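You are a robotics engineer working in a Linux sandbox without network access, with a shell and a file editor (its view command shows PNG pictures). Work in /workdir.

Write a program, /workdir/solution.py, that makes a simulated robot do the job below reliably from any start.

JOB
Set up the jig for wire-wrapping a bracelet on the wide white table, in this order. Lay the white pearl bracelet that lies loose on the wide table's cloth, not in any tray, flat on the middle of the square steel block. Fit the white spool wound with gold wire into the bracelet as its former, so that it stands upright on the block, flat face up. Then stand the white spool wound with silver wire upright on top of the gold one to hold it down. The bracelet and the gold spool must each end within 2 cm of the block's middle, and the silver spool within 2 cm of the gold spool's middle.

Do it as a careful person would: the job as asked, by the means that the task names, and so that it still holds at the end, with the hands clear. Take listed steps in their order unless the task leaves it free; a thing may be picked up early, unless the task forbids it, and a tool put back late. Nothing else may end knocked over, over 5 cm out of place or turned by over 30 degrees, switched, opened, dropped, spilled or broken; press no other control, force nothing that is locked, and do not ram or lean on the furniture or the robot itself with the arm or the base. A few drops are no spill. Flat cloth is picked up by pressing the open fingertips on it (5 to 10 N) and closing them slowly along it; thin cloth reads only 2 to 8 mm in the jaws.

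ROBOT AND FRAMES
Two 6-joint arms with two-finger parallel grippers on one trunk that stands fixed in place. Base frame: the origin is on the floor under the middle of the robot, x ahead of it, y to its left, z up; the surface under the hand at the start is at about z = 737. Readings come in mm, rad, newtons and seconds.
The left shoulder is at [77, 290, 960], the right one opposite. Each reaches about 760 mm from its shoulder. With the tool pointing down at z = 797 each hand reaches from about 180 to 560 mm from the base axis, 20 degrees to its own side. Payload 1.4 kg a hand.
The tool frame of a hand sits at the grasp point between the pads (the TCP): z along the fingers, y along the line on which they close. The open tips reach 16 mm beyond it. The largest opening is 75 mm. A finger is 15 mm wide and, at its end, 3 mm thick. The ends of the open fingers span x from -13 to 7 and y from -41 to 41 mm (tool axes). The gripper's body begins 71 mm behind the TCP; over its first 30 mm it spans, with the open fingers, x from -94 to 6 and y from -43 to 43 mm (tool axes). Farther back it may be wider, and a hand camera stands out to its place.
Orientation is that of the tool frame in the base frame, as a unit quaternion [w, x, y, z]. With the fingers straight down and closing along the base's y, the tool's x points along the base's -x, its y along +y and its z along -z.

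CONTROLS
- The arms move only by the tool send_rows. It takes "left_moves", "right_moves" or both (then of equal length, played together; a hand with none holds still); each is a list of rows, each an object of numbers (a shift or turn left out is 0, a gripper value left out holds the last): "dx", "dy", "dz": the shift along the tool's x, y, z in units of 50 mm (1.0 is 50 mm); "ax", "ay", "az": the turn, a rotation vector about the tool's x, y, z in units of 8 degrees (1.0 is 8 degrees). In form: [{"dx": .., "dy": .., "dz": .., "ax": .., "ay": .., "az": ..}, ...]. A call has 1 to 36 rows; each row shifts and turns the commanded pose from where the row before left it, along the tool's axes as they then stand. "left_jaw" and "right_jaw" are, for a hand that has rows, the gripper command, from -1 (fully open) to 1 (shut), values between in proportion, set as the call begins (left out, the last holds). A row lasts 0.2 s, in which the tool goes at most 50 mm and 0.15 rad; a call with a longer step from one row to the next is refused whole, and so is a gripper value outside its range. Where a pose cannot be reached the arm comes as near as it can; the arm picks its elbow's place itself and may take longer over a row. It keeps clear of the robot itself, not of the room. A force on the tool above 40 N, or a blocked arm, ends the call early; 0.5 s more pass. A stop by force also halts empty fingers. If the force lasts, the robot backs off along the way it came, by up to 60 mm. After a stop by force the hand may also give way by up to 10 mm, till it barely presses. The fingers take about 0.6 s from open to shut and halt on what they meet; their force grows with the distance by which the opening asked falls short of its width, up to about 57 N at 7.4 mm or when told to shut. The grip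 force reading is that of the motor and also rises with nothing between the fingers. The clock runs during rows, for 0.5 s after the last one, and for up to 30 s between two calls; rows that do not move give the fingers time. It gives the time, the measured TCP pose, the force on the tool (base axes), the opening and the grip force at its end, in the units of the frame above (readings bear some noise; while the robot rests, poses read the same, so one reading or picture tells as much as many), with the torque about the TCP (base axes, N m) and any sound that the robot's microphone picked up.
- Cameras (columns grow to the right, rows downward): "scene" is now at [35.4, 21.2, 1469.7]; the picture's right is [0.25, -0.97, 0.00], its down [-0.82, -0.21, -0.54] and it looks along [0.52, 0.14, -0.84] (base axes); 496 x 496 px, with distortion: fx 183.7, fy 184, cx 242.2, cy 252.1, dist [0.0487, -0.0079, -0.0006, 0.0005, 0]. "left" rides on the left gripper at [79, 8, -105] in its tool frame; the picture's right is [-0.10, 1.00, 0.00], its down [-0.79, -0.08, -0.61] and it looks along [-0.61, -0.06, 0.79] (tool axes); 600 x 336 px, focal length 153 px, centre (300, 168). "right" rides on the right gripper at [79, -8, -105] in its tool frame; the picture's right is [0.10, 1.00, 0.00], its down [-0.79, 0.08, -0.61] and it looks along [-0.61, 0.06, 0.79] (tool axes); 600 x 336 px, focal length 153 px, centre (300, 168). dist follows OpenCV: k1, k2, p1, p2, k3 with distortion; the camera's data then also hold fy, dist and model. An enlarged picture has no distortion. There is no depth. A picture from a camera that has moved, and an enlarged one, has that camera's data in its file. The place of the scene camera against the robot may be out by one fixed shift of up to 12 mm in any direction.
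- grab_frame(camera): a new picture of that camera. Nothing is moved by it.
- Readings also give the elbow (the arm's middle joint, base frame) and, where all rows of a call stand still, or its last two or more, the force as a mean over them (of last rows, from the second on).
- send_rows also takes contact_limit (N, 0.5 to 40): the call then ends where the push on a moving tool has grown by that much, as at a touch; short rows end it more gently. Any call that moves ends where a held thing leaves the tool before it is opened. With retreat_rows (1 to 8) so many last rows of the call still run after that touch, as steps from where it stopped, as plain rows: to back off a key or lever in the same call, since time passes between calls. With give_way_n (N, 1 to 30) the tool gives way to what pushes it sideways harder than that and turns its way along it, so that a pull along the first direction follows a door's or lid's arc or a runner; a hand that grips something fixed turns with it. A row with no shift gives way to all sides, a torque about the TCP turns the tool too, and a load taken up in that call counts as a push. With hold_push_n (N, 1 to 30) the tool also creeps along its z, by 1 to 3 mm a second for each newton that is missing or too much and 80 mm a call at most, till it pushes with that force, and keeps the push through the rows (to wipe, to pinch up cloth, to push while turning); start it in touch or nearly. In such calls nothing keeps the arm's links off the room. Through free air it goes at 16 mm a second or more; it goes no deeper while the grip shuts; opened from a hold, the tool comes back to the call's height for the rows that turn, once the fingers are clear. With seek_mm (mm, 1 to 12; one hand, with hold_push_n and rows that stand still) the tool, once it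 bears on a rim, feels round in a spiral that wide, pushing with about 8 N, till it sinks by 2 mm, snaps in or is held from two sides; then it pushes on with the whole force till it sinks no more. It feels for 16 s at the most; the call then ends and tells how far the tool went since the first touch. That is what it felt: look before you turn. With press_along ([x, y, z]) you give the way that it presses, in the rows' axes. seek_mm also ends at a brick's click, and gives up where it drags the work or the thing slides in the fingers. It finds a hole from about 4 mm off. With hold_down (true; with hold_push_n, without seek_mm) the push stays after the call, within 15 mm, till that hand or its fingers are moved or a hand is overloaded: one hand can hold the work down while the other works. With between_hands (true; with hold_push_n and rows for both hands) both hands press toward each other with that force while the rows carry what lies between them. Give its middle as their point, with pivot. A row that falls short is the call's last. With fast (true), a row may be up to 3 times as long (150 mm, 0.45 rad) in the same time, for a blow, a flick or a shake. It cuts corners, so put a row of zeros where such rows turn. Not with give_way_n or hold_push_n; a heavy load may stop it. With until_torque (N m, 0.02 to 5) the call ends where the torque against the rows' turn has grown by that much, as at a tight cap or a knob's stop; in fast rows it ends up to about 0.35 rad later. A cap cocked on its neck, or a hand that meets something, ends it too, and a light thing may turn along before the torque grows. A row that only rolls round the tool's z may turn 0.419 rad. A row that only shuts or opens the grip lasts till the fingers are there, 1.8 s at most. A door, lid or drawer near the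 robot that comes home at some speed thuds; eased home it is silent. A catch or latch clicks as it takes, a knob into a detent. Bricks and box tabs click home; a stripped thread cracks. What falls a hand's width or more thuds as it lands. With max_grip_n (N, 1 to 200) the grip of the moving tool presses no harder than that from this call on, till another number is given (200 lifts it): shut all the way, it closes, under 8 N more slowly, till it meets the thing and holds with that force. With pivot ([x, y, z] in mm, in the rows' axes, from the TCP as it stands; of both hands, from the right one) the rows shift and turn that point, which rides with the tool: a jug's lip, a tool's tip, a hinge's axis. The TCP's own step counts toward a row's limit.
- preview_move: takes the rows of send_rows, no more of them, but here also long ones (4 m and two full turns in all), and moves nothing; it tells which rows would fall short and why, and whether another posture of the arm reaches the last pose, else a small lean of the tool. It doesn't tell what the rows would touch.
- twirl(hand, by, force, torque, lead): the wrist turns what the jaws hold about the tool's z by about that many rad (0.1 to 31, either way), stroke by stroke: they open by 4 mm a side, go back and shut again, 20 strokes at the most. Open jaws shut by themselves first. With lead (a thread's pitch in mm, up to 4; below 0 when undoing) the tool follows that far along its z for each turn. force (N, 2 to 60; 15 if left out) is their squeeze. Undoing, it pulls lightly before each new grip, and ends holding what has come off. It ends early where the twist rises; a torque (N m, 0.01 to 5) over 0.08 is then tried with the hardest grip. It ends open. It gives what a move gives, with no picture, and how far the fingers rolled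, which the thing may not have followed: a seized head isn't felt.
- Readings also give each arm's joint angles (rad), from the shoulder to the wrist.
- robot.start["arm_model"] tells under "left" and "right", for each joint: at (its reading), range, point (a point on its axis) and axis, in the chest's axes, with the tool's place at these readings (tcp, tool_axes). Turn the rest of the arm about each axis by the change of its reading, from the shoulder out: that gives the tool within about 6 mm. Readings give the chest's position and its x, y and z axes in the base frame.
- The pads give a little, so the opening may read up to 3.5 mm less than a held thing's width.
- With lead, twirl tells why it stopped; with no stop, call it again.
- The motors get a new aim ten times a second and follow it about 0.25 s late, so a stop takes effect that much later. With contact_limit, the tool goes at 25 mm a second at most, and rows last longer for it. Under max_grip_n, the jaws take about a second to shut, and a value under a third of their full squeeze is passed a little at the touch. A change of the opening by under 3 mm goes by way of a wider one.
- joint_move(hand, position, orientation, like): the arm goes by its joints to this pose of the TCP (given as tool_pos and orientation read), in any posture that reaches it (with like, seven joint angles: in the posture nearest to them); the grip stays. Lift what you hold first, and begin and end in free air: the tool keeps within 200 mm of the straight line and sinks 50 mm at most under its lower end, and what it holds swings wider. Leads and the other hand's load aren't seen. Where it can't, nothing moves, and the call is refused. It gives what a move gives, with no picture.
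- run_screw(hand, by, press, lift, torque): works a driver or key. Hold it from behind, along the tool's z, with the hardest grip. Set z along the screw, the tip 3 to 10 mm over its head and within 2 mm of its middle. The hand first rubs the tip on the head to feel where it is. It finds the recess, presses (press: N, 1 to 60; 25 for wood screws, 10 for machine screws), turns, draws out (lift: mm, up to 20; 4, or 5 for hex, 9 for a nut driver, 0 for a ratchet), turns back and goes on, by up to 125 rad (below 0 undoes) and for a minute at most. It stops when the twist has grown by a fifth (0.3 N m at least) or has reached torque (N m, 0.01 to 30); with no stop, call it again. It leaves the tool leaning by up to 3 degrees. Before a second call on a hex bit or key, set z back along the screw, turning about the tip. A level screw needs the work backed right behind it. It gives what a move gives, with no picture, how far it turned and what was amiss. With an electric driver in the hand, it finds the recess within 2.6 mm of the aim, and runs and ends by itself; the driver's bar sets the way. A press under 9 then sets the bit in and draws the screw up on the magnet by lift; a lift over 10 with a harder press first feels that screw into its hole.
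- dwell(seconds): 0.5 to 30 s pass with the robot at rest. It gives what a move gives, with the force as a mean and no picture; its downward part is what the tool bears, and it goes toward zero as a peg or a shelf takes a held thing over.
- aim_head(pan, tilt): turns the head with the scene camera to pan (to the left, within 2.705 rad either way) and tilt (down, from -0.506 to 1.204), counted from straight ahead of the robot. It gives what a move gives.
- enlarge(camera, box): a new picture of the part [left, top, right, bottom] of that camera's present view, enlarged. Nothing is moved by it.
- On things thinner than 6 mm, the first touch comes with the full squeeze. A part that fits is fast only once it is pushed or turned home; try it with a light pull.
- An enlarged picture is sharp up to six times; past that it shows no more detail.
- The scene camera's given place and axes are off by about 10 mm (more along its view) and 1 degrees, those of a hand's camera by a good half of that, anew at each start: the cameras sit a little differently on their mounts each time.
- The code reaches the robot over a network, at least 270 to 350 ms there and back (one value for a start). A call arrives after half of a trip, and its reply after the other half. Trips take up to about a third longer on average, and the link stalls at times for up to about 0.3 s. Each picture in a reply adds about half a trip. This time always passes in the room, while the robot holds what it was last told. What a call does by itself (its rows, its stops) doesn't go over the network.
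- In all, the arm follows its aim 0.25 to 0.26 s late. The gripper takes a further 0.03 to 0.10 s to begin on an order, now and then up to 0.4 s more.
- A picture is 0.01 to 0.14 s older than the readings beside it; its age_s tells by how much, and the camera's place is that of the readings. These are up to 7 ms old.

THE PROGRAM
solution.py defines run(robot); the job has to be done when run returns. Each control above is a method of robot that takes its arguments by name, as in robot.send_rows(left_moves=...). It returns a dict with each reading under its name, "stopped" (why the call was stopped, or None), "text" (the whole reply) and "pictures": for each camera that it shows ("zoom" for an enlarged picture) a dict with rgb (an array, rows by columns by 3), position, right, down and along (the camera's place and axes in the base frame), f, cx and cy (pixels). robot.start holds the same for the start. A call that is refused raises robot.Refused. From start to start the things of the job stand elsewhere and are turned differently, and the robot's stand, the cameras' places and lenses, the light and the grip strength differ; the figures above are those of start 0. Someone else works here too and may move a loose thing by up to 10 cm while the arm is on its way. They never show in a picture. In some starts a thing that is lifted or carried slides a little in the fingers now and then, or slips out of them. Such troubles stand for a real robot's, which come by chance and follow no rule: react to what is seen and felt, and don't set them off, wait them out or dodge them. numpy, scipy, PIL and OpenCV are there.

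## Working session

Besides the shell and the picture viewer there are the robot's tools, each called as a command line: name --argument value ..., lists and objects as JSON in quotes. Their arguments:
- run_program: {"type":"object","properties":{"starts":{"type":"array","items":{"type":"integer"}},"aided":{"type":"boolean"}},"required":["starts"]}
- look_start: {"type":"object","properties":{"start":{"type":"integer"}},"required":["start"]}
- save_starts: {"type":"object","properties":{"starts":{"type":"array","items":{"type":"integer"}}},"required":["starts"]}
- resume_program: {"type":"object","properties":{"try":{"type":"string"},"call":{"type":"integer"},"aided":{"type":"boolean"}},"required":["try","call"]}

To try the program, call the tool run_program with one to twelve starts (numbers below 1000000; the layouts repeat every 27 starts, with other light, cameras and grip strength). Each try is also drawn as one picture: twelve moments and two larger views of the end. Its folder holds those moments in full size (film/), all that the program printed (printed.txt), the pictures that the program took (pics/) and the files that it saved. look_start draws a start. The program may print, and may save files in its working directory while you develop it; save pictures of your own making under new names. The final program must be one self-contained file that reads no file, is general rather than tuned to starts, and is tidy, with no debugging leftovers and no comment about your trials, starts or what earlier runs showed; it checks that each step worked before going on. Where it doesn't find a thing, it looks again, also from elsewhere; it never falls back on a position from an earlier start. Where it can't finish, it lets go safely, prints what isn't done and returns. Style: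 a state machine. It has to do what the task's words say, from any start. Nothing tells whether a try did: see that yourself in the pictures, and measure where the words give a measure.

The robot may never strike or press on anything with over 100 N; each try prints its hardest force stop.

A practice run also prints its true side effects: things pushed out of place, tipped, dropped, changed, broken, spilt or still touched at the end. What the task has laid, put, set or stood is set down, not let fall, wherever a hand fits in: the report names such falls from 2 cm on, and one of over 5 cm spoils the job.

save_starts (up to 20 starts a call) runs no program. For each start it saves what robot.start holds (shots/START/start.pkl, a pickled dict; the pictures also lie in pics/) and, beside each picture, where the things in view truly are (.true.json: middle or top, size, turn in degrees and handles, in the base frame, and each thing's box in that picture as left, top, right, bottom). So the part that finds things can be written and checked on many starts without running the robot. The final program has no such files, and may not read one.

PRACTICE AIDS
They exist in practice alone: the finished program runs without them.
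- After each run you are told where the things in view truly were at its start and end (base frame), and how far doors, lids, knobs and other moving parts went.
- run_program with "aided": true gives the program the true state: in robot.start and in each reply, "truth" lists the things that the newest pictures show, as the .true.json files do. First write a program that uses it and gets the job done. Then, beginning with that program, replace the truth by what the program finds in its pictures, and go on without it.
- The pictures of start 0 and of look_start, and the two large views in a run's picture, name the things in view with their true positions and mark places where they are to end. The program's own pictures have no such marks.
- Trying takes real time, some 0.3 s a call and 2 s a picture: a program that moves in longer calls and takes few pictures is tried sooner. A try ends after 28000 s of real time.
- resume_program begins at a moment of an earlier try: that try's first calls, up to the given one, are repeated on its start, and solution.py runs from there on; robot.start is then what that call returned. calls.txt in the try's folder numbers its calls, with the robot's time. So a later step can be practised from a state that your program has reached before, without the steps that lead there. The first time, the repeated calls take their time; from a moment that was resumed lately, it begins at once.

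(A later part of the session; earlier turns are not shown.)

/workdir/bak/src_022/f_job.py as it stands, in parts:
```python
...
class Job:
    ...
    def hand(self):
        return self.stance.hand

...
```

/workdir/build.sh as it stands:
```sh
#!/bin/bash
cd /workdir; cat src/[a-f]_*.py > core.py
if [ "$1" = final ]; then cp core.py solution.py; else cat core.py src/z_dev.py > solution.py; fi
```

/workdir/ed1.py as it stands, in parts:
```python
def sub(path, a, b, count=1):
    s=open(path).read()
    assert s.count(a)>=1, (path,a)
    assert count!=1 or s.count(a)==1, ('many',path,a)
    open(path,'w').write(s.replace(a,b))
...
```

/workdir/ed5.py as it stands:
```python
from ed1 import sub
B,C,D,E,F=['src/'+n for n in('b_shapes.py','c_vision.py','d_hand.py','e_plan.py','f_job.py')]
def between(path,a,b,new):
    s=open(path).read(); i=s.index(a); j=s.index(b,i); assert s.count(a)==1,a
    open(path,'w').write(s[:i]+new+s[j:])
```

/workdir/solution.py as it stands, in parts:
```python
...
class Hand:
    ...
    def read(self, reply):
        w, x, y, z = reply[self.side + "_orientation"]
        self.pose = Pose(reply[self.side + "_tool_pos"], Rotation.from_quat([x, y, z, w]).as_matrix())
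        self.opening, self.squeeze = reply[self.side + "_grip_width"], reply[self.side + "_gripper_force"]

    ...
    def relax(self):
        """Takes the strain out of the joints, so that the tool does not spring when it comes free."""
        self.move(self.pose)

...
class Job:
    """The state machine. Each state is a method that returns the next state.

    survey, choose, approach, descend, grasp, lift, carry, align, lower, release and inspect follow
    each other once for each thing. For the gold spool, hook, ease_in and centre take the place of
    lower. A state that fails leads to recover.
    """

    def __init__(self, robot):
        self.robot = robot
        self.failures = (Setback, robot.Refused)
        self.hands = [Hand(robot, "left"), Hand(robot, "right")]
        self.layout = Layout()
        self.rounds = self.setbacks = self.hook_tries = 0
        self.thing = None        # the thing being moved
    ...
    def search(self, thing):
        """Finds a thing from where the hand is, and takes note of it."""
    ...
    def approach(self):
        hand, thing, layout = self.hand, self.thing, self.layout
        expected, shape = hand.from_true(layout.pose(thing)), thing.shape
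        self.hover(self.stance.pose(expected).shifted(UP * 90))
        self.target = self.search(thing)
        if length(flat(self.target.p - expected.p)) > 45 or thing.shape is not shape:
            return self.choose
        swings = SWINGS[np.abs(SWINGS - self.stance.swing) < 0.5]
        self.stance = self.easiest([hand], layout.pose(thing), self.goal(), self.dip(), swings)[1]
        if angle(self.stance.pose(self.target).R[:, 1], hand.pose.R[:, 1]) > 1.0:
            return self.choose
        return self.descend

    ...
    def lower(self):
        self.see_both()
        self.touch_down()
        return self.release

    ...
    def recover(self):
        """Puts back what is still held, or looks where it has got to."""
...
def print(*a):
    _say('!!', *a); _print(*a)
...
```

```bash
cd /workdir && cat > e1.py <<'EOF'
from ed5 import *
sub(F,'''        hand, thing, layout = self.hand, self.thing, self.layout
        hand.relax()
        if not self.in_hand:
''','''        hand, thing, layout = self.hand, self.thing, self.layout
        with suppress(Setback):
            hand.relax()
        if not self.in_hand:
''')
sub(F,'''    survey, choose, approach, descend, grasp, lift, carry, align, lower, release and inspect follow
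    each other once for each thing. For the gold spool, hook, ease_in and centre take the place of
    lower. A state that fails leads to recover.
''','''    After prepare, the states survey, choose, approach, descend, grasp, lift, carry, align, lower,
    release and inspect follow each other once for each thing. For the gold spool, hook, ease_in and
    centre take the place of lower. A thing that is in the way, out of reach or fallen over goes from
    lift (and stand_up) to put_aside instead. A state that fails leads to recover.
''')
EOF
python e1.py; ./build.sh; python - <<'EOF'
import glob,re
m=[]
for f in glob.glob('runs/02*/trace.txt'):
    st=''
    for l in open(f):
        if l.startswith('=='): st=l.split()[1]
        g=re.search(r' w ([0-9.]+) ([0-9.]+) ',l)
        if g and st in('lift','carry','align','hook','ease_in','centre','lower','unhook','put_aside'):
            w,q=float(g[1]),float(g[2])
            if (44<w<60 or 3<w<12) and q<12: m.append((f,st,w,q))
print(len(m),m[:20])
EOF
cp -r src bak/src_025; python -c "import ast;ast.parse(open('solution.py').read())"
```

```text
2 [('runs/024_start3/trace.txt', 'lift', 4.4, 0.1), ('runs/023_start3/trace.txt', 'lift', 45.2, 0.1)]
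```

run_program --starts '[18,19,20,21,22,23,24,25,26]'

```text
start 18: the program ran to its end; ended at 267 s after 205 calls; force stops 0; side effects: none; picture: runs/025_start18/film.png
truly, at the start (base frame, mm): pearl bracelet middle [601.0, -153.0, 749.0], turned 160.0 degrees; steel bench block middle [469.0, -54.0, 755.0], turned 44.0 degrees; wire spool middle [628.0, 32.0, 758.0], turned 128.0 degrees; wire spool middle [490.0, 100.0, 758.0], turned -27.0 degrees; silicone mat middle [500.0, -360.0, 746.0], turned -1.0 degrees; gingham napkin middle [500.0, -360.0, 745.0], its own corners [[374.0, -507.0, 745.0], [619.0, -513.0, 745.0], [626.0, -213.0, 745.0], [381.0, -207.0, 745.0]], 100% lying open; silicone mat middle [510.0, 361.0, 746.0], turned 7.0 degrees; lemon napkin middle [510.0, 361.0, 745.0], its own corners [[384.0, 214.0, 745.0], [629.0, 208.0, 745.0], [636.0, 508.0, 745.0], [391.0, 514.0, 745.0]], 100% lying open; stirring stick middle [697.0, 163.0, 746.0], turned 25.0 degrees
truly, at the end (base frame, mm): pearl bracelet middle [465.0, -50.0, 769.0], turned 171.0 degrees; steel bench block middle [469.0, -54.0, 755.0], turned 44.0 degrees; wire spool middle [465.0, -49.0, 778.0], turned 95.0 degrees; wire spool middle [464.0, -50.0, 804.0], turned -43.0 degrees; silicone mat middle [500.0, -360.0, 746.0], turned -1.0 degrees; gingham napkin middle [500.0, -360.0, 745.0], its own corners [[374.0, -507.0, 745.0], [619.0, -513.0, 745.0], [626.0, -213.0, 745.0], [381.0, -207.0, 745.0]], 100% lying open; silicone mat middle [510.0, 361.0, 746.0], turned 7.0 degrees; lemon napkin middle [510.0, 361.0, 745.0], its own corners [[384.0, 214.0, 745.0], [629.0, 208.0, 745.0], [636.0, 508.0, 745.0], [391.0, 514.0, 745.0]],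 100% lying open; resin bottle cap middle [507.0, -635.0, 806.0], turned -17.0 degrees; small resin bottle middle [507.0, -635.0, 770.0], turned -17.0 degrees; ultraviolet torch button middle [564.0, -687.0, 838.0], slid to -0.0 (shut 0.0, open 2.0); ultraviolet torch button middle [563.0, 692.0, 838.0], slid to -0.0 (shut 0.0, open 2.0); necklace cord middle [461.0, -706.0, 746.0]; ultraviolet torch middle [564.0, -687.0, 790.0], turned 48.0 degrees; ultraviolet torch middle [563.0, 692.0, 790.0], turned 61.0 degrees; stirring stick middle [681.0, -451.0, 746.0], turned 13.0 degrees
truly, parts that move: ultraviolet torch button slides from 0 (shut) to 2 (open) mm: -0 at the start, -0 to -0 on the way, -0 at the end
descend: the gold spool is no longer where it was seen
The jig is set up.

start 19: the program ran to its end; ended at 247 s after 200 calls; force stops 0; side effects: none; picture: runs/025_start19/film.png
truly, at the start (base frame, mm): pearl bracelet middle [561.0, -153.0, 749.0], turned 61.0 degrees; steel bench block middle [346.0, -18.0, 755.0], turned 3.0 degrees; wire spool middle [555.0, 11.0, 758.0], turned -30.0 degrees; wire spool middle [432.0, 154.0, 758.0], turned -110.0 degrees; silicone mat middle [460.0, 361.0, 746.0], turned 7.0 degrees; lemon napkin middle [460.0, 361.0, 745.0], its own corners [[334.0, 214.0, 745.0], [579.0, 208.0, 745.0], [586.0, 508.0, 745.0], [341.0, 514.0, 745.0]], 100% lying open; silicone mat middle [450.0, -360.0, 746.0], turned -1.0 degrees; gingham napkin middle [450.0, -360.0, 745.0], its own corners [[324.0, -507.0, 745.0], [569.0, -513.0, 745.0], [576.0, -213.0, 745.0], [331.0, -207.0, 745.0]], 100% lying open; stirring stick middle [647.0, 163.0, 746.0], turned 25.0 degrees; small resin bottle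 middle [457.0, -635.0, 770.0], turned -17.0 degrees; stirring stick middle [662.0, 170.0, 746.0], turned 25.0 degrees; necklace cord middle [411.0, -706.0, 746.0]; ultraviolet torch middle [514.0, -687.0, 790.0], turned 48.0 degrees; stirring stick middle [631.0, -451.0, 746.0], turned 13.0 degrees
truly, at the end (base frame, mm): pearl bracelet middle [343.0, -15.0, 769.0], turned 81.0 degrees; steel bench block middle [346.0, -18.0, 755.0], turned 3.0 degrees; wire spool middle [343.0, -15.0, 778.0], turned -54.0 degrees; wire spool middle [340.0, -13.0, 804.0], turned -143.0 degrees; silicone mat middle [450.0, -360.0, 746.0], turned -1.0 degrees; gingham napkin middle [450.0, -360.0, 745.0], its own corners [[324.0, -507.0, 745.0], [569.0, -513.0, 745.0], [576.0, -213.0, 745.0], [331.0, -207.0, 745.0]], 100% lying open; silicone mat middle [460.0, 361.0, 746.0], turned 7.0 degrees; lemon napkin middle [460.0, 361.0, 745.0], its own corners [[334.0, 214.0, 745.0], [579.0, 208.0, 745.0], [586.0, 508.0, 745.0], [341.0, 514.0, 745.0]], 100% lying open; resin bottle cap middle [457.0, -635.0, 806.0], turned -17.0 degrees; small resin bottle middle [457.0, -635.0, 770.0], turned -17.0 degrees; ultraviolet torch button middle [514.0, -687.0, 838.0], slid to -0.0 (shut 0.0, open 2.0); stirring stick middle [631.0, -451.0, 746.0], turned 13.0 degrees; ultraviolet torch middle [514.0, -687.0, 790.0], turned 48.0 degrees; resin bottle cap middle [572.0, 653.0, 806.0], turned 39.0 degrees; necklace cord middle [411.0, -706.0, 746.0]; ultraviolet torch middle [513.0, 692.0, 790.0], turned 61.0 degrees
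truly, parts that move: ultraviolet torch button slides from 0 (shut) to 2 (open) mm: -0 at the start, -0 to -0 on the way, -0 at the end
descend: the silver spool is no longer where it was seen
The jig is set up.

start 20: the program ran to its end; ended at 241 s after 192 calls; force stops 0; side effects: none; picture: runs/025_start20/film.png
truly, at the start (base frame, mm): pearl bracelet middle [322.0, -35.0, 749.0], turned 74.0 degrees; steel bench block middle [572.0, 0.0, 755.0], turned -175.0 degrees; wire spool middle [496.0, 206.0, 758.0], turned 156.0 degrees; wire spool middle [361.0, 154.0, 758.0], turned -173.0 degrees; silicone mat middle [460.0, 411.0, 746.0], turned 7.0 degrees; lemon napkin middle [460.0, 411.0, 745.0], its own corners [[334.0, 264.0, 745.0], [579.0, 258.0, 745.0], [586.0, 558.0, 745.0], [341.0, 564.0, 745.0]], 100% lying open; silicone mat middle [450.0, -310.0, 746.0], turned -1.0 degrees; gingham napkin middle [450.0, -310.0, 745.0], its own corners [[324.0, -457.0, 745.0], [569.0, -463.0, 745.0], [576.0, -163.0, 745.0], [331.0, -157.0, 745.0]], 100% lying open; stirring stick middle [647.0, 213.0, 746.0], turned 25.0 degrees; stirring stick middle [662.0, 220.0, 746.0], turned 25.0 degrees
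truly, at the end (base frame, mm): pearl bracelet middle [574.0, 2.0, 769.0], turned 91.0 degrees; steel bench block middle [572.0, 0.0, 755.0], turned -175.0 degrees; wire spool middle [574.0, 2.0, 778.0], turned 139.0 degrees; wire spool middle [572.0, 2.0, 804.0], turned -177.0 degrees; silicone mat middle [460.0, 411.0, 746.0], turned 7.0 degrees; lemon napkin middle [460.0, 411.0, 745.0], its own corners [[334.0, 264.0, 745.0], [579.0, 258.0, 745.0], [586.0, 558.0, 745.0], [341.0, 564.0, 745.0]], 100% lying open; silicone mat middle [450.0, -310.0, 746.0], turned -1.0 degrees; gingham napkin middle [450.0, -310.0, 745.0], its own corners [[324.0, -457.0, 745.0], [569.0, -463.0, 745.0], [576.0, -163.0, 745.0], [331.0, -157.0, 745.0]], 100% lying open; resin bottle cap middle [457.0, -585.0, 806.0], turned -17.0 degrees; small resin bottle middle [457.0, -585.0, 770.0], turned -17.0 degrees; ultraviolet torch button middle [514.0, -637.0, 838.0], slid to -0.0 (shut 0.0, open 2.0); ultraviolet torch middle [514.0, -637.0, 790.0], turned 48.0 degrees; necklace cord middle [411.0, -656.0, 746.0]; stirring stick middle [631.0, -401.0, 746.0], turned 13.0 degrees; stirring stick middle [647.0, -398.0, 746.0], turned 13.0 degrees; ultraviolet torch button middle [513.0, 742.0, 838.0], slid to -0.0 (shut 0.0, open 2.0)
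truly, parts that move: ultraviolet torch button slides from 0 (shut) to 2 (open) mm: -0 at the start, -0 to -0 on the way, -0 at the end
The jig is set up.

start 21: the program ran to its end; ended at 236 s after 183 calls; force stops 0; side effects: none; picture: runs/025_start21/film.png
truly, at the start (base frame, mm): pearl bracelet middle [418.0, -163.0, 749.0], turned 12.0 degrees; steel bench block middle [574.0, -118.0, 755.0], turned -108.0 degrees; wire spool middle [533.0, 27.0, 758.0], turned 30.0 degrees; wire spool middle [427.0, -23.0, 758.0], turned -82.0 degrees; silicone mat middle [460.0, 311.0, 746.0], turned 7.0 degrees; lemon napkin middle [460.0, 311.0, 745.0], its own corners [[334.0, 164.0, 745.0], [579.0, 158.0, 745.0], [586.0, 458.0, 745.0], [341.0, 464.0, 745.0]], 100% lying open; silicone mat middle [450.0, -410.0, 746.0], turned -1.0 degrees; gingham napkin middle [450.0, -410.0, 745.0], its own corners [[324.0, -557.0, 745.0], [569.0, -563.0, 745.0], [576.0, -263.0, 745.0], [331.0, -257.0, 745.0]], 100% lying open; stirring stick middle [647.0, 113.0, 746.0], turned 25.0 degrees; stirring stick middle [662.0, 120.0, 746.0], turned 25.0 degrees
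truly, at the end (base frame, mm): pearl bracelet middle [572.0, -121.0, 769.0], turned 0.0 degrees; steel bench block middle [574.0, -118.0, 755.0], turned -108.0 degrees; wire spool middle [572.0, -121.0, 778.0], turned 12.0 degrees; wire spool middle [570.0, -123.0, 804.0], turned -99.0 degrees; silicone mat middle [450.0, -410.0, 746.0], turned -1.0 degrees; gingham napkin middle [450.0, -410.0, 745.0], its own corners [[324.0, -557.0, 745.0], [569.0, -563.0, 745.0], [576.0, -263.0, 745.0], [331.0, -257.0, 745.0]], 100% lying open; silicone mat middle [460.0, 311.0, 746.0], turned 7.0 degrees; lemon napkin middle [460.0, 311.0, 745.0], its own corners [[334.0, 164.0, 745.0], [579.0, 158.0, 745.0], [586.0, 458.0, 745.0], [341.0, 464.0, 745.0]], 100% lying open; resin bottle cap middle [457.0, -685.0, 806.0], turned -17.0 degrees; ultraviolet torch middle [513.0, 642.0, 790.0], turned 61.0 degrees; resin bottle cap middle [572.0, 603.0, 806.0], turned 39.0 degrees; small resin bottle middle [457.0, -685.0, 770.0], turned -17.0 degrees; small resin bottle middle [572.0, 603.0, 770.0], turned 39.0 degrees; stirring stick middle [631.0, -501.0, 746.0], turned 13.0 degrees; stirring stick middle [647.0, -498.0, 746.0], turned 13.0 degrees; ultraviolet torch button middle [514.0, -737.0, 838.0], slid to -0.0 (shut 0.0, open 2.0)
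truly, parts that move: ultraviolet torch button slides from 0 (shut) to 2 (open) mm: -0 at the start, -0 to -0 on the way, -0 at the end
The jig is set up.

start 22: the program ran to its end; ended at 451 s after 359 calls; force stops 0; side effects: none; picture: runs/025_start22/film.png
truly, at the start (base frame, mm): pearl bracelet middle [469.0, -133.0, 749.0], turned 112.0 degrees; steel bench block middle [433.0, -10.0, 755.0], turned 72.0 degrees; wire spool middle [567.0, 23.0, 758.0], turned 81.0 degrees; wire spool middle [369.0, 119.0, 758.0], turned 55.0 degrees; silicone mat middle [460.0, 361.0, 746.0], turned 7.0 degrees; lemon napkin middle [460.0, 361.0, 745.0], its own corners [[334.0, 214.0, 745.0], [579.0, 208.0, 745.0], [586.0, 508.0, 745.0], [341.0, 514.0, 745.0]], 100% lying open; silicone mat middle [450.0, -360.0, 746.0], turned -1.0 degrees; gingham napkin middle [450.0, -360.0, 745.0], its own corners [[324.0, -507.0, 745.0], [569.0, -513.0, 745.0], [576.0, -213.0, 745.0], [331.0, -207.0, 745.0]], 100% lying open; stirring stick middle [647.0, 163.0, 746.0], turned 25.0 degrees; stirring stick middle [662.0, 170.0, 746.0], turned 25.0 degrees; stirring stick middle [631.0, -451.0, 746.0], turned 13.0 degrees; jet lighter middle [778.0, -286.0, 799.0], turned 93.0 degrees; stirring stick middle [647.0, -448.0, 746.0], turned 13.0 degrees
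truly, at the end (base frame, mm): pearl bracelet middle [428.0, -9.0, 769.0], turned 107.0 degrees; steel bench block middle [433.0, -10.0, 755.0], turned 72.0 degrees; wire spool middle [428.0, -9.0, 778.0], turned 62.0 degrees; wire spool middle [428.0, -11.0, 804.0], turned 45.0 degrees; silicone mat middle [450.0, -360.0, 746.0], turned -1.0 degrees; gingham napkin middle [450.0, -360.0, 745.0], its own corners [[324.0, -507.0, 745.0], [569.0, -513.0, 745.0], [576.0, -213.0, 745.0], [331.0, -207.0, 745.0]], 100% lying open; silicone mat middle [460.0, 361.0, 746.0], turned 7.0 degrees; lemon napkin middle [460.0, 361.0, 745.0], its own corners [[334.0, 214.0, 745.0], [579.0, 208.0, 745.0], [586.0, 508.0, 745.0], [341.0, 514.0, 745.0]], 100% lying open; resin bottle cap middle [457.0, -635.0, 806.0], turned -17.0 degrees; small resin bottle middle [457.0, -635.0, 770.0], turned -17.0 degrees; ultraviolet torch button middle [514.0, -687.0, 838.0], slid to -0.0 (shut 0.0, open 2.0); ultraviolet torch button middle [513.0, 692.0, 838.0], slid to -0.0 (shut 0.0, open 2.0); stirring stick middle [631.0, -451.0, 746.0], turned 13.0 degrees; resin bottle cap middle [572.0, 653.0, 806.0], turned 39.0 degrees; ultraviolet torch middle [514.0, -687.0, 790.0], turned 48.0 degrees; necklace cord middle [411.0, -706.0, 746.0]
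truly, parts that move: ultraviolet torch button slides from 0 (shut) to 2 (open) mm: -0 at the start, -0 to -0 on the way, -0 at the end; jet lighter trigger slides from 0 (shut) to 2 (open) mm: -0 at the start, -0 to -0 on the way, -0 at the end
approach: the left hand does not see the gold spool
approach: the left hand does not see the gold spool
descend: the gold spool is no longer where it was seen
approach: the left hand does not see the gold spool
approach: the left hand does not see the gold spool
The jig is set up.

start 23: the program ran to its end; ended at 459 s after 333 calls; force stops 0; side effects: none; picture: runs/025_start23/film.png
truly, at the start (base frame, mm): pearl bracelet middle [413.0, -103.0, 749.0], turned -178.0 degrees; steel bench block middle [565.0, -39.0, 755.0], turned -142.0 degrees; wire spool middle [624.0, 158.0, 758.0], turned 156.0 degrees; wire spool middle [431.0, 168.0, 758.0], turned -146.0 degrees; silicone mat middle [510.0, 411.0, 746.0], turned 7.0 degrees; lemon napkin middle [510.0, 411.0, 745.0], its own corners [[384.0, 264.0, 745.0], [629.0, 258.0, 745.0], [636.0, 558.0, 745.0], [391.0, 564.0, 745.0]], 100% lying open; silicone mat middle [500.0, -310.0, 746.0], turned -1.0 degrees; gingham napkin middle [500.0, -310.0, 745.0], its own corners [[374.0, -457.0, 745.0], [619.0, -463.0, 745.0], [626.0, -163.0, 745.0], [381.0, -157.0, 745.0]], 100% lying open; stirring stick middle [697.0, 213.0, 746.0], turned 25.0 degrees; stirring stick middle [712.0, 220.0, 746.0], turned 25.0 degrees
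truly, at the end (base frame, mm): pearl bracelet middle [566.0, -38.0, 769.0], turned -171.0 degrees; steel bench block middle [565.0, -39.0, 755.0], turned -142.0 degrees; wire spool middle [566.0, -38.0, 778.0], turned 144.0 degrees; wire spool middle [567.0, -36.0, 804.0], turned -171.0 degrees; silicone mat middle [510.0, 411.0, 746.0], turned 7.0 degrees; lemon napkin middle [510.0, 411.0, 745.0], its own corners [[384.0, 264.0, 745.0], [629.0, 258.0, 745.0], [636.0, 558.0, 745.0], [391.0, 564.0, 745.0]], 100% lying open; resin bottle cap middle [507.0, -585.0, 806.0], turned -17.0 degrees; silicone mat middle [500.0, -310.0, 746.0], turned -1.0 degrees; gingham napkin middle [500.0, -310.0, 745.0], its own corners [[374.0, -457.0, 745.0], [619.0, -463.0, 745.0], [626.0, -163.0, 745.0], [381.0, -157.0, 745.0]], 100% lying open; small resin bottle middle [507.0, -585.0, 770.0], turned -17.0 degrees; ultraviolet torch button middle [564.0, -637.0, 838.0], slid to -0.0 (shut 0.0, open 2.0); necklace cord middle [461.0, -656.0, 746.0]; ultraviolet torch middle [564.0, -637.0, 790.0], turned 48.0 degrees; stirring stick middle [681.0, -401.0, 746.0], turned 13.0 degrees; stirring stick middle [697.0, -398.0, 746.0], turned 13.0 degrees; ultraviolet torch button middle [563.0, 742.0, 838.0], slid to -0.0 (shut 0.0, open 2.0)
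truly, parts that move: ultraviolet torch button slides from 0 (shut) to 2 (open) mm: -0 at the start, -0 to -0 on the way, -0 at the end; jet lighter trigger slides from 0 (shut) to 2 (open) mm: -0 at the start, -0 to -0 on the way, -0 at the end
carry: the steel block is out of reach with this grip
lift: the left arm stopped: stopped in row 4 (left hand): the held thing left the tool; the commanded pose is now the measured one
The jig is set up.

start 24: the program ran to its end; ended at 241 s after 184 calls; force stops 0; side effects: none; picture: runs/025_start24/film.png
truly, at the start (base frame, mm): pearl bracelet middle [444.0, -148.0, 749.0], turned -81.0 degrees; steel bench block middle [566.0, -107.0, 755.0], turned -104.0 degrees; wire spool middle [605.0, 45.0, 758.0], turned 96.0 degrees; wire spool middle [503.0, 116.0, 758.0], turned 91.0 degrees; silicone mat middle [510.0, 361.0, 746.0], turned 7.0 degrees; lemon napkin middle [510.0, 361.0, 745.0], its own corners [[384.0, 214.0, 745.0], [629.0, 208.0, 745.0], [636.0, 508.0, 745.0], [391.0, 514.0, 745.0]], 100% lying open; silicone mat middle [500.0, -360.0, 746.0], turned -1.0 degrees; gingham napkin middle [500.0, -360.0, 745.0], its own corners [[374.0, -507.0, 745.0], [619.0, -513.0, 745.0], [626.0, -213.0, 745.0], [381.0, -207.0, 745.0]], 100% lying open; stirring stick middle [697.0, 163.0, 746.0], turned 25.0 degrees; stirring stick middle [712.0, 170.0, 746.0], turned 25.0 degrees
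truly, at the end (base frame, mm): pearl bracelet middle [563.0, -111.0, 769.0], turned -84.0 degrees; steel bench block middle [566.0, -107.0, 755.0], turned -104.0 degrees; wire spool middle [562.0, -111.0, 778.0], turned 78.0 degrees; wire spool middle [562.0, -113.0, 804.0], turned 68.0 degrees; silicone mat middle [500.0, -360.0, 746.0], turned -1.0 degrees; gingham napkin middle [500.0, -360.0, 745.0], its own corners [[374.0, -507.0, 745.0], [619.0, -513.0, 745.0], [626.0, -213.0, 745.0], [381.0, -207.0, 745.0]], 100% lying open; silicone mat middle [510.0, 361.0, 746.0], turned 7.0 degrees; lemon napkin middle [510.0, 361.0, 745.0], its own corners [[384.0, 214.0, 745.0], [629.0, 208.0, 745.0], [636.0, 508.0, 745.0], [391.0, 514.0, 745.0]], 100% lying open; resin bottle cap middle [507.0, -635.0, 806.0], turned -17.0 degrees; small resin bottle middle [507.0, -635.0, 770.0], turned -17.0 degrees; ultraviolet torch button middle [564.0, -687.0, 838.0], slid to -0.0 (shut 0.0, open 2.0); ultraviolet torch button middle [563.0, 692.0, 838.0], slid to -0.0 (shut 0.0, open 2.0); necklace cord middle [461.0, -706.0, 746.0]; ultraviolet torch middle [564.0, -687.0, 790.0], turned 48.0 degrees; ultraviolet torch middle [563.0, 692.0, 790.0], turned 61.0 degrees; resin bottle cap middle [622.0, 653.0, 806.0], turned 39.0 degrees
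truly, parts that move: ultraviolet torch button slides from 0 (shut) to 2 (open) mm: -0 at the start, -0 to -0 on the way, -0 at the end; jet lighter trigger slides from 0 (shut) to 2 (open) mm: -0 at the start, -0 to -0 on the way, -0 at the end
The jig is set up.

start 25: the program ran to its end; ended at 249 s after 192 calls; force stops 0; side effects: none; picture: runs/025_start25/film.png
truly, at the start (base frame, mm): pearl bracelet middle [609.0, -189.0, 749.0], turned 114.0 degrees; steel bench block middle [457.0, -33.0, 755.0], turned 110.0 degrees; wire spool middle [602.0, 46.0, 758.0], turned 46.0 degrees; wire spool middle [499.0, 104.0, 758.0], turned 150.0 degrees; silicone mat middle [510.0, 311.0, 746.0], turned 7.0 degrees; lemon napkin middle [510.0, 311.0, 745.0], its own corners [[384.0, 164.0, 745.0], [629.0, 158.0, 745.0], [636.0, 458.0, 745.0], [391.0, 464.0, 745.0]], 100% lying open; silicone mat middle [500.0, -410.0, 746.0], turned -1.0 degrees; gingham napkin middle [500.0, -410.0, 745.0], its own corners [[374.0, -557.0, 745.0], [619.0, -563.0, 745.0], [626.0, -263.0, 745.0], [381.0, -257.0, 745.0]], 100% lying open; stirring stick middle [697.0, 113.0, 746.0], turned 25.0 degrees; stirring stick middle [712.0, 120.0, 746.0], turned 25.0 degrees; resin bottle cap middle [507.0, -685.0, 806.0], turned -17.0 degrees; small resin bottle middle [507.0, -685.0, 770.0], turned -17.0 degrees; necklace cord middle [461.0, -756.0, 746.0]
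truly, at the end (base frame, mm): pearl bracelet middle [457.0, -32.0, 769.0], turned 133.0 degrees; steel bench block middle [457.0, -33.0, 755.0], turned 110.0 degrees; wire spool middle [457.0, -32.0, 778.0], turned 24.0 degrees; wire spool middle [457.0, -30.0, 804.0], turned 135.0 degrees; silicone mat middle [500.0, -410.0, 746.0], turned -1.0 degrees; gingham napkin middle [500.0, -410.0, 745.0], its own corners [[374.0, -557.0, 745.0], [619.0, -563.0, 745.0], [626.0, -263.0, 745.0], [381.0, -257.0, 745.0]], 100% lying open; silicone mat middle [510.0, 311.0, 746.0], turned 7.0 degrees; lemon napkin middle [510.0, 311.0, 745.0], its own corners [[384.0, 164.0, 745.0], [629.0, 158.0, 745.0], [636.0, 458.0, 745.0], [391.0, 464.0, 745.0]], 100% lying open; ultraviolet torch button middle [563.0, 642.0, 838.0], slid to -0.0 (shut 0.0, open 2.0); resin bottle cap middle [507.0, -685.0, 806.0], turned -17.0 degrees; ultraviolet torch middle [563.0, 642.0, 790.0], turned 61.0 degrees; small resin bottle middle [507.0, -685.0, 770.0], turned -17.0 degrees; resin bottle cap middle [622.0, 603.0, 806.0], turned 39.0 degrees; small resin bottle middle [622.0, 603.0, 770.0], turned 39.0 degrees; ultraviolet torch button middle [564.0, -737.0, 838.0], slid to -0.0 (shut 0.0, open 2.0); stirring stick middle [681.0, -501.0, 746.0], turned 13.0 degrees
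truly, parts that move: ultraviolet torch button slides from 0 (shut) to 2 (open) mm: -0 at the start, -0 to -0 on the way, -0 at the end
The jig is set up.

start 26: the program ran to its end; ended at 349 s after 284 calls; force stops 0; side effects: none; picture: runs/025_start26/film.png
truly, at the start (base frame, mm): pearl bracelet middle [419.0, -64.0, 749.0], turned -45.0 degrees; steel bench block middle [545.0, -26.0, 755.0], turned -177.0 degrees; wire spool middle [607.0, 160.0, 758.0], turned -175.0 degrees; wire spool middle [395.0, 59.0, 758.0], turned -80.0 degrees; silicone mat middle [500.0, -360.0, 746.0], turned -1.0 degrees; gingham napkin middle [500.0, -360.0, 745.0], its own corners [[374.0, -507.0, 745.0], [619.0, -513.0, 745.0], [626.0, -213.0, 745.0], [381.0, -207.0, 745.0]], 100% lying open; resin bottle cap middle [507.0, -635.0, 806.0], turned -17.0 degrees; small resin bottle middle [507.0, -635.0, 770.0], turned -17.0 degrees; silicone mat middle [510.0, 361.0, 746.0], turned 7.0 degrees; lemon napkin middle [510.0, 361.0, 745.0], its own corners [[384.0, 214.0, 745.0], [629.0, 208.0, 745.0], [636.0, 508.0, 745.0], [391.0, 514.0, 745.0]], 100% lying open; necklace cord middle [461.0, -706.0, 746.0]; ultraviolet torch middle [564.0, -687.0, 790.0], turned 48.0 degrees
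truly, at the end (base frame, mm): pearl bracelet middle [543.0, -23.0, 769.0], turned -50.0 degrees; steel bench block middle [545.0, -26.0, 755.0], turned -177.0 degrees; wire spool middle [542.0, -23.0, 778.0], turned 176.0 degrees; wire spool middle [541.0, -25.0, 804.0], turned -96.0 degrees; silicone mat middle [500.0, -360.0, 746.0], turned -1.0 degrees; gingham napkin middle [500.0, -360.0, 745.0], its own corners [[374.0, -507.0, 745.0], [619.0, -513.0, 745.0], [626.0, -213.0, 745.0], [381.0, -207.0, 745.0]], 100% lying open; silicone mat middle [510.0, 361.0, 746.0], turned 7.0 degrees; lemon napkin middle [510.0, 361.0, 745.0], its own corners [[384.0, 214.0, 745.0], [629.0, 208.0, 745.0], [636.0, 508.0, 745.0], [391.0, 514.0, 745.0]], 100% lying open; resin bottle cap middle [507.0, -635.0, 806.0], turned -17.0 degrees; small resin bottle middle [507.0, -635.0, 770.0], turned -17.0 degrees; ultraviolet torch button middle [563.0, 692.0, 838.0], slid to -0.0 (shut 0.0, open 2.0); necklace cord middle [461.0, -706.0, 746.0]; ultraviolet torch middle [564.0, -687.0, 790.0], turned 48.0 degrees; ultraviolet torch middle [563.0, 692.0, 790.0], turned 61.0 degrees; resin bottle cap middle [622.0, 653.0, 806.0], turned 39.0 degrees; stirring stick middle [681.0, -451.0, 746.0], turned 13.0 degrees
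truly, parts that move: ultraviolet torch button slides from 0 (shut) to 2 (open) mm: -0 at the start, -0 to -0 on the way, -0 at the end; jet lighter trigger slides from 0 (shut) to 2 (open) mm: -0 at the start, -0 to -0 on the way, -0 at the end
carry: the steel block is out of reach with this grip
The jig is set up.
```

```bash
cd /workdir; grep -v " mv " runs/025_start22/trace.txt | grep -n -E "^!!|scene|choose|search|== (approach|recover|survey)" | head -70 | cut -c1-260
```

```text
4:== survey 
5:  scene steel block [415.1  -2. ]  q 0.38 other 0.24
6:  scene bracelet [ 453.8 -121.1]  q 0.27 other 0.12
7:  scene gold spool [771.5  10.7]  q 0.23 other 0.16
8:  scene silver spool [352.6 120.2]  q 0.24 other 0.29
9:choose bracelet right tilt -4 swing -50 -33.0 spot None [array([415.1,  -2. ]), array([ 453.8, -121.1]), array([771.5,  10.7]), array([352.6, 120.2])] [0. 0. 0.]
10:== approach bracelet
11:  search bracelet [ 464.6 -130.7  742.2] lean [0.4 1. ] 12 Br0.62/1.0 Br0.62/1.0 Br0.62/1.0 Br0.62/1.0 mount [0.3 1.1 2.1]
23:  search steel block [427.7 -10.4 745.1] lean [0.9 1.4] 40 Bl0.67/0.6 Bl0.68/0.6 Bl0.35/0.7 Bl0.43/0.7 mount [0.3 1.1 2.1]
41:== survey bracelet
42:  scene gold spool [771.5  10.6]  q 0.23 other 0.17
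43:  scene silver spool [352.7 120.3]  q 0.24 other 0.29
44:choose gold spool left tilt 48 swing 0 0.0 spot None [array([428.6,  -9.7]), array([433.6, -11.6]), array([783.2,   1.7]), array([364.4, 111.3])] [11.7 -9.   0. ]
45:== approach gold spool
46:!! approach: the left hand does not see the gold spool
47:== recover gold spool
49:== survey gold spool
50:  scene gold spool [771.5  10.6]  q 0.23 other 0.16
51:  scene silver spool [352.6 120.2]  q 0.24 other 0.30
52:choose gold spool left tilt 48 swing 0 0.0 spot None [array([428.6,  -9.7]), array([433.6, -11.6]), array([783.1,   1.7]), array([364.3, 111.3])] [11.7 -9.   0. ]
53:== approach gold spool
54:!! approach: the left hand does not see the gold spool
55:== recover gold spool
57:== survey gold spool
58:  scene silver spool [352.6 120.2]  q 0.24 other 0.29
59:choose gold spool left tilt 24 swing 0 0.0 spot None [array([428.6,  -9.7]), array([433.6, -11.6]), array([561.2,  30.3]), array([364.3, 111.3])] [11.7 -9.   0. ]
60:== approach gold spool
61:  search gold spool [570.3  13.1 745. ] lean [-3.1 -0.9] 107 Sp0.56/1.0 Sp0.56/1.0 Sp0.56/1.0 Sp0.56/1.0 mount [ 2.9 -7.1  5.4]
63:!! descend: the gold spool is no longer where it was seen
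64:== recover gold spool
66:== survey gold spool
67:  scene gold spool [771.5  10.6]  q 0.23 other 0.16
68:  scene silver spool [352.7 120.3]  q 0.24 other 0.29
69:choose gold spool left tilt 48 swing 0 0.0 spot None [array([428.6,  -9.7]), array([433.6, -11.6]), array([783.2,   1.7]), array([364.4, 111.3])] [11.7 -9.   0. ]
70:== approach gold spool
71:!! approach: the left hand does not see the gold spool
72:== recover gold spool
74:== survey gold spool
75:  scene gold spool [771.5  10.7]  q 0.23 other 0.16
76:  scene silver spool [352.7 120.2]  q 0.24 other 0.30
77:choose gold spool left tilt 48 swing 0 0.0 spot None [array([428.6,  -9.7]), array([433.6, -11.6]), array([783.2,   1.7]), array([364.3, 111.3])] [11.7 -9.   0. ]
78:== approach gold spool
79:!! approach: the left hand does not see the gold spool
80:== recover gold spool
82:== survey gold spool
83:  scene silver spool [352.6 120.2]  q 0.24 other 0.29
84:choose gold spool left tilt 26 swing 0 0.0 spot None [array([428.6,  -9.7]), array([433.6, -11.6]), array([608.3,  86.3]), array([364.3, 111.2])] [11.7 -9.   0. ]
85:== approach gold spool
86:  search gold spool [600.9  89.1 745.2] lean [-2.7 -1.2] 156 Sp0.60/1.0 Sp0.60/1.0 Sp0.60/1.0 Sp0.60/1.0 mount [ 2.9 -7.1  5.4]
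97:  search bracelet [435.6 -18.8 770.5] lean [-1.7  1. ] 183 Br0.44/0.3 Br0.44/0.3 Br0.44/0.3 Br0.07/0.8 mount [ 2.9 -7.1  5.4]
238:== survey gold spool
239:  scene silver spool [352.6 120.2]  q 0.24 other 0.35
240:choose silver spool left tilt 12 swing 0 0.0 spot None [array([432.6, -22.8]), array([426.2, -18.5]), array([427.9, -21. ]), array([364.3, 111.2])] [11.7 -9.   0. ]
241:== approach silver spool
242:  search silver spool [368.5 106.9 743.3] lean [-3.2 -0.6] 316 Sp0.49/1.0 Sp0.37/1.0 Sp0.35/1.0 Sp0.49/1.0 mount [ 2.9 -7.1  5.4]
253:  search bracelet [425.7 -17.8 765.5] lean [-2.9  0.2] 338 Br0.54/0.6 Br0.55/0.6 Br0.55/0.6 Br0.55/0.6 mount [ 2.9 -7.1  5.4]
271:== survey silver spool
273:!! The jig is set up.
```

```bash
cd /workdir && for s in 23 26; do echo "--- $s"; grep -v " mv " runs/025_start$s/trace.txt | grep -E "^!!|scene|choose|search|== (recover|put_aside)" | head -30 | cut -c1-240; done
```

```text
--- 23
  scene steel block [564.6 -39. ]  q 0.78 other 0.22
  scene bracelet [ 413.6 -104.3]  q 0.58 other 0.08
  scene gold spool [623.  159.2]  q 0.34 other 0.25
  scene silver spool [430.6 168.4]  q 0.38 other 0.43
choose bracelet right tilt -12 swing -114 -33.0 spot None [array([564.6, -39. ]), array([ 413.6, -104.3]), array([623. , 159.2]), array([430.6, 168.4])] [0. 0. 0.]
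  search bracelet [ 409.4 -102.3  741.2] lean [0.7 2.3] 12 Br0.63/1.0 Br0.63/1.0 Br0.63/1.0 Br0.63/1.0 mount [-5.5 -4.6  7.1]
  search steel block [562.9 -40.  741.1] lean [-0.2  3.3] 45 Bl0.53/0.7 Bl0.78/0.7 Bl0.78/0.7 Bl0.17/0.8 mount [-5.5 -4.6  7.1]
!! carry: the steel block is out of reach with this grip
== recover bracelet
== put_aside bracelet
  scene steel block [564.6 -38.9]  q 0.77 other 0.23
  scene bracelet [ 412.9 -105.1]  q 0.56 other 0.08
  scene gold spool [623.  159.2]  q 0.33 other 0.25
  scene silver spool [430.6 168.3]  q 0.38 other 0.43
choose bracelet right tilt -20 swing 114 33.0 spot None [array([561.6, -38.5]), array([ 409.9, -104.6]), array([620.1, 159.7]), array([427.6, 168.8])] [-3.   0.5  0. ]
  search bracelet [ 408.2 -103.8  738.5] lean [0.7 1.8] 71 Br0.56/0.9 Br0.57/0.9 Br0.56/0.9 Br0.16/0.9 mount [-5.5 -4.6  7.1]
  search steel block [563.2 -42.1 737.1] lean [2.1 3.5] 104 Bl0.87/0.6 Bl0.86/0.6 Bl0.14/0.6 Bl0.22/0.6 mount [-5.5 -4.6  7.1]
  scene gold spool [623.  159.2]  q 0.34 other 0.25
  scene silver spool [430.6 168.3]  q 0.38 other 0.43
choose gold spool left tilt 38 swing 0 0.0 spot None [array([561.6, -40.1]), array([567.4, -40.8]), array([620.1, 159.3]), array([427.6, 168.5])] [-3.   0.1  0. ]
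  search gold spool [633.  148.8 749. ] lean [-2.3 -2.9] 137 Sp0.56/1.0 Sp0.56/1.0 Sp0.56/1.0 Sp0.56/1.0 mount [-8.9  1.8 14.6]
!! lift: the left arm stopped: stopped in row 4 (left hand): the held thing left the tool; the commanded pose is now the measured one
== recover gold spool
  search gold spool [621.8 149.1 749.1] lean [-2.1 -3. ] 159 Sp0.18/1.0 Fa0.06/1.0 Fa0.13/1.0 Fa0.08/1.0 Fa0.12/1.0 mount [-8.9  1.8 14.6]
  search steel block [562.6 -36.4 740.2] lean [1.5 1.5] 163 Bl0.75/1.0 Bl0.72/1.0 Bl0.49/1.0 Bl0.48/1.0 mount [-5.5 -4.6  7.1]
  scene silver spool [430.6 168.4]  q 0.38 other 0.44
choose gold spool left tilt 34 swing 0 0.0 spot None [array([562.6, -36.4]), array([567.7, -36.5]), array([621.8, 149.1]), array([428.9, 167.3])] [-1.7 -1.   0. ]
  search gold spool [622.8 146.1 748.5] lean [-2.4 -2.9] 174 Sp0.11/1.0 Fa0.12/1.0 Fa0.15/1.0 Fa0.14/1.0 Fa0.08/1.0 mount [-8.9  1.8 14.6]
  search bracelet [570.1 -49.5 774. ] lean [-3.4 -2.2] 198 Br0.44/0.5 Br0.44/0.5 Br0.47/0.5 Br0.15/0.7 mount [-8.9  1.8 14.6]
  scene silver spool [430.6 168.4]  q 0.38 other 0.49
--- 26
  scene steel block [553.2 -15.3]  q 0.51 other 0.25
  scene bracelet [432.6 -54. ]  q 0.29 other 0.08
  scene gold spool [616.  163.3]  q 0.20 other 0.16
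  scene silver spool [407.9  63.4]  q 0.26 other 0.31
choose bracelet right tilt -14 swing -114 -33.0 spot None [array([553.2, -15.3]), array([432.6, -54. ]), array([616. , 163.3]), array([407.9,  63.4])] [0. 0. 0.]
  search bracelet [414.  -73.1 736.7] lean [-2.1  2.6] 12 Br0.59/1.0 Br0.59/1.0 Br0.59/1.0 Br0.60/1.0 mount [ 1.7 -1.   5. ]
  search steel block [544.5 -33.  739. ] lean [-3.  4.] 46 Bl0.57/0.7 Bl0.67/0.7 Bl0.40/0.7 Bl0.30/0.5 mount [ 1.7 -1.   5. ]
!! carry: the steel block is out of reach with this grip
== recover bracelet
== put_aside bracelet
  scene steel block [553.3 -15.3]  q 0.51 other 0.26
  scene bracelet [431.8 -53.7]  q 0.31 other 0.08
  scene gold spool [616.  163.3]  q 0.21 other 0.16
  scene silver spool [407.9  63.4]  q 0.26 other 0.31
choose bracelet right tilt -14 swing -114 -33.0 spot None [array([539.6, -33.7]), array([418.2, -72. ]), array([602.3, 145. ]), array([394.3,  45.1])] [-13.6 -18.4   0. ]
  search bracelet [413.2 -72.6 735.9] lean [-2.8  3.2] 73 Br0.64/1.0 Br0.63/1.0 Br0.64/1.0 Br0.64/1.0 mount [ 1.7 -1.   5. ]
  search steel block [544.4 -33.3 735.5] lean [-3.1  2.6] 105 Bl0.68/0.6 Bl0.86/0.6 Bl0.47/0.6 Bl0.70/0.5 mount [ 1.7 -1.   5. ]
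  scene gold spool [616.  163.2]  q 0.20 other 0.16
  scene silver spool [407.9  63.4]  q 0.26 other 0.32
choose gold spool left tilt 32 swing 0 0.0 spot None [array([544.3, -31.3]), array([550.4, -31.4]), array([602.3, 144.8]), array([394.2,  44.9])] [-13.7 -18.5   0. ]
  search gold spool [605.  162.8 733.3] lean [0.2 3.8] 137 Sp0.63/1.0 Sp0.63/1.0 Sp0.63/1.0 Sp0.63/1.0 mount [ -4.6 -10.4   7.4]
  search bracelet [553.9 -23.  755.4] lean [1.  3.5] 162 Br0.63/0.6 Br0.60/0.6 Br0.63/0.6 Br0.21/0.7 mount [ -4.6 -10.4   7.4]
  scene silver spool [407.8  63.5]  q 0.26 other 0.49
choose silver spool right tilt 30 swing 0 0.0 spot None [array([545.5, -18.6]), array([543.9, -16.9]), array([544.8, -17.2]), array([396.8,  45.5])] [-11. -18.   0.]
  search silver spool [396.4  46.3 735.2] lean [-3.   1.5] 237 Sp0.62/1.0 Sp0.32/1.0 Sp0.35/1.0 Sp0.62/1.0 mount [ 1.7 -1.   5. ]
  search bracelet [543.4 -32.  758.5] lean [-2.5  1.7] 265 Br0.60/0.6 Br0.60/0.6 Br0.60/0.6 Br0.50/0.6 mount [ 1.7 -1.   5. ]
!! The jig is set up.
```

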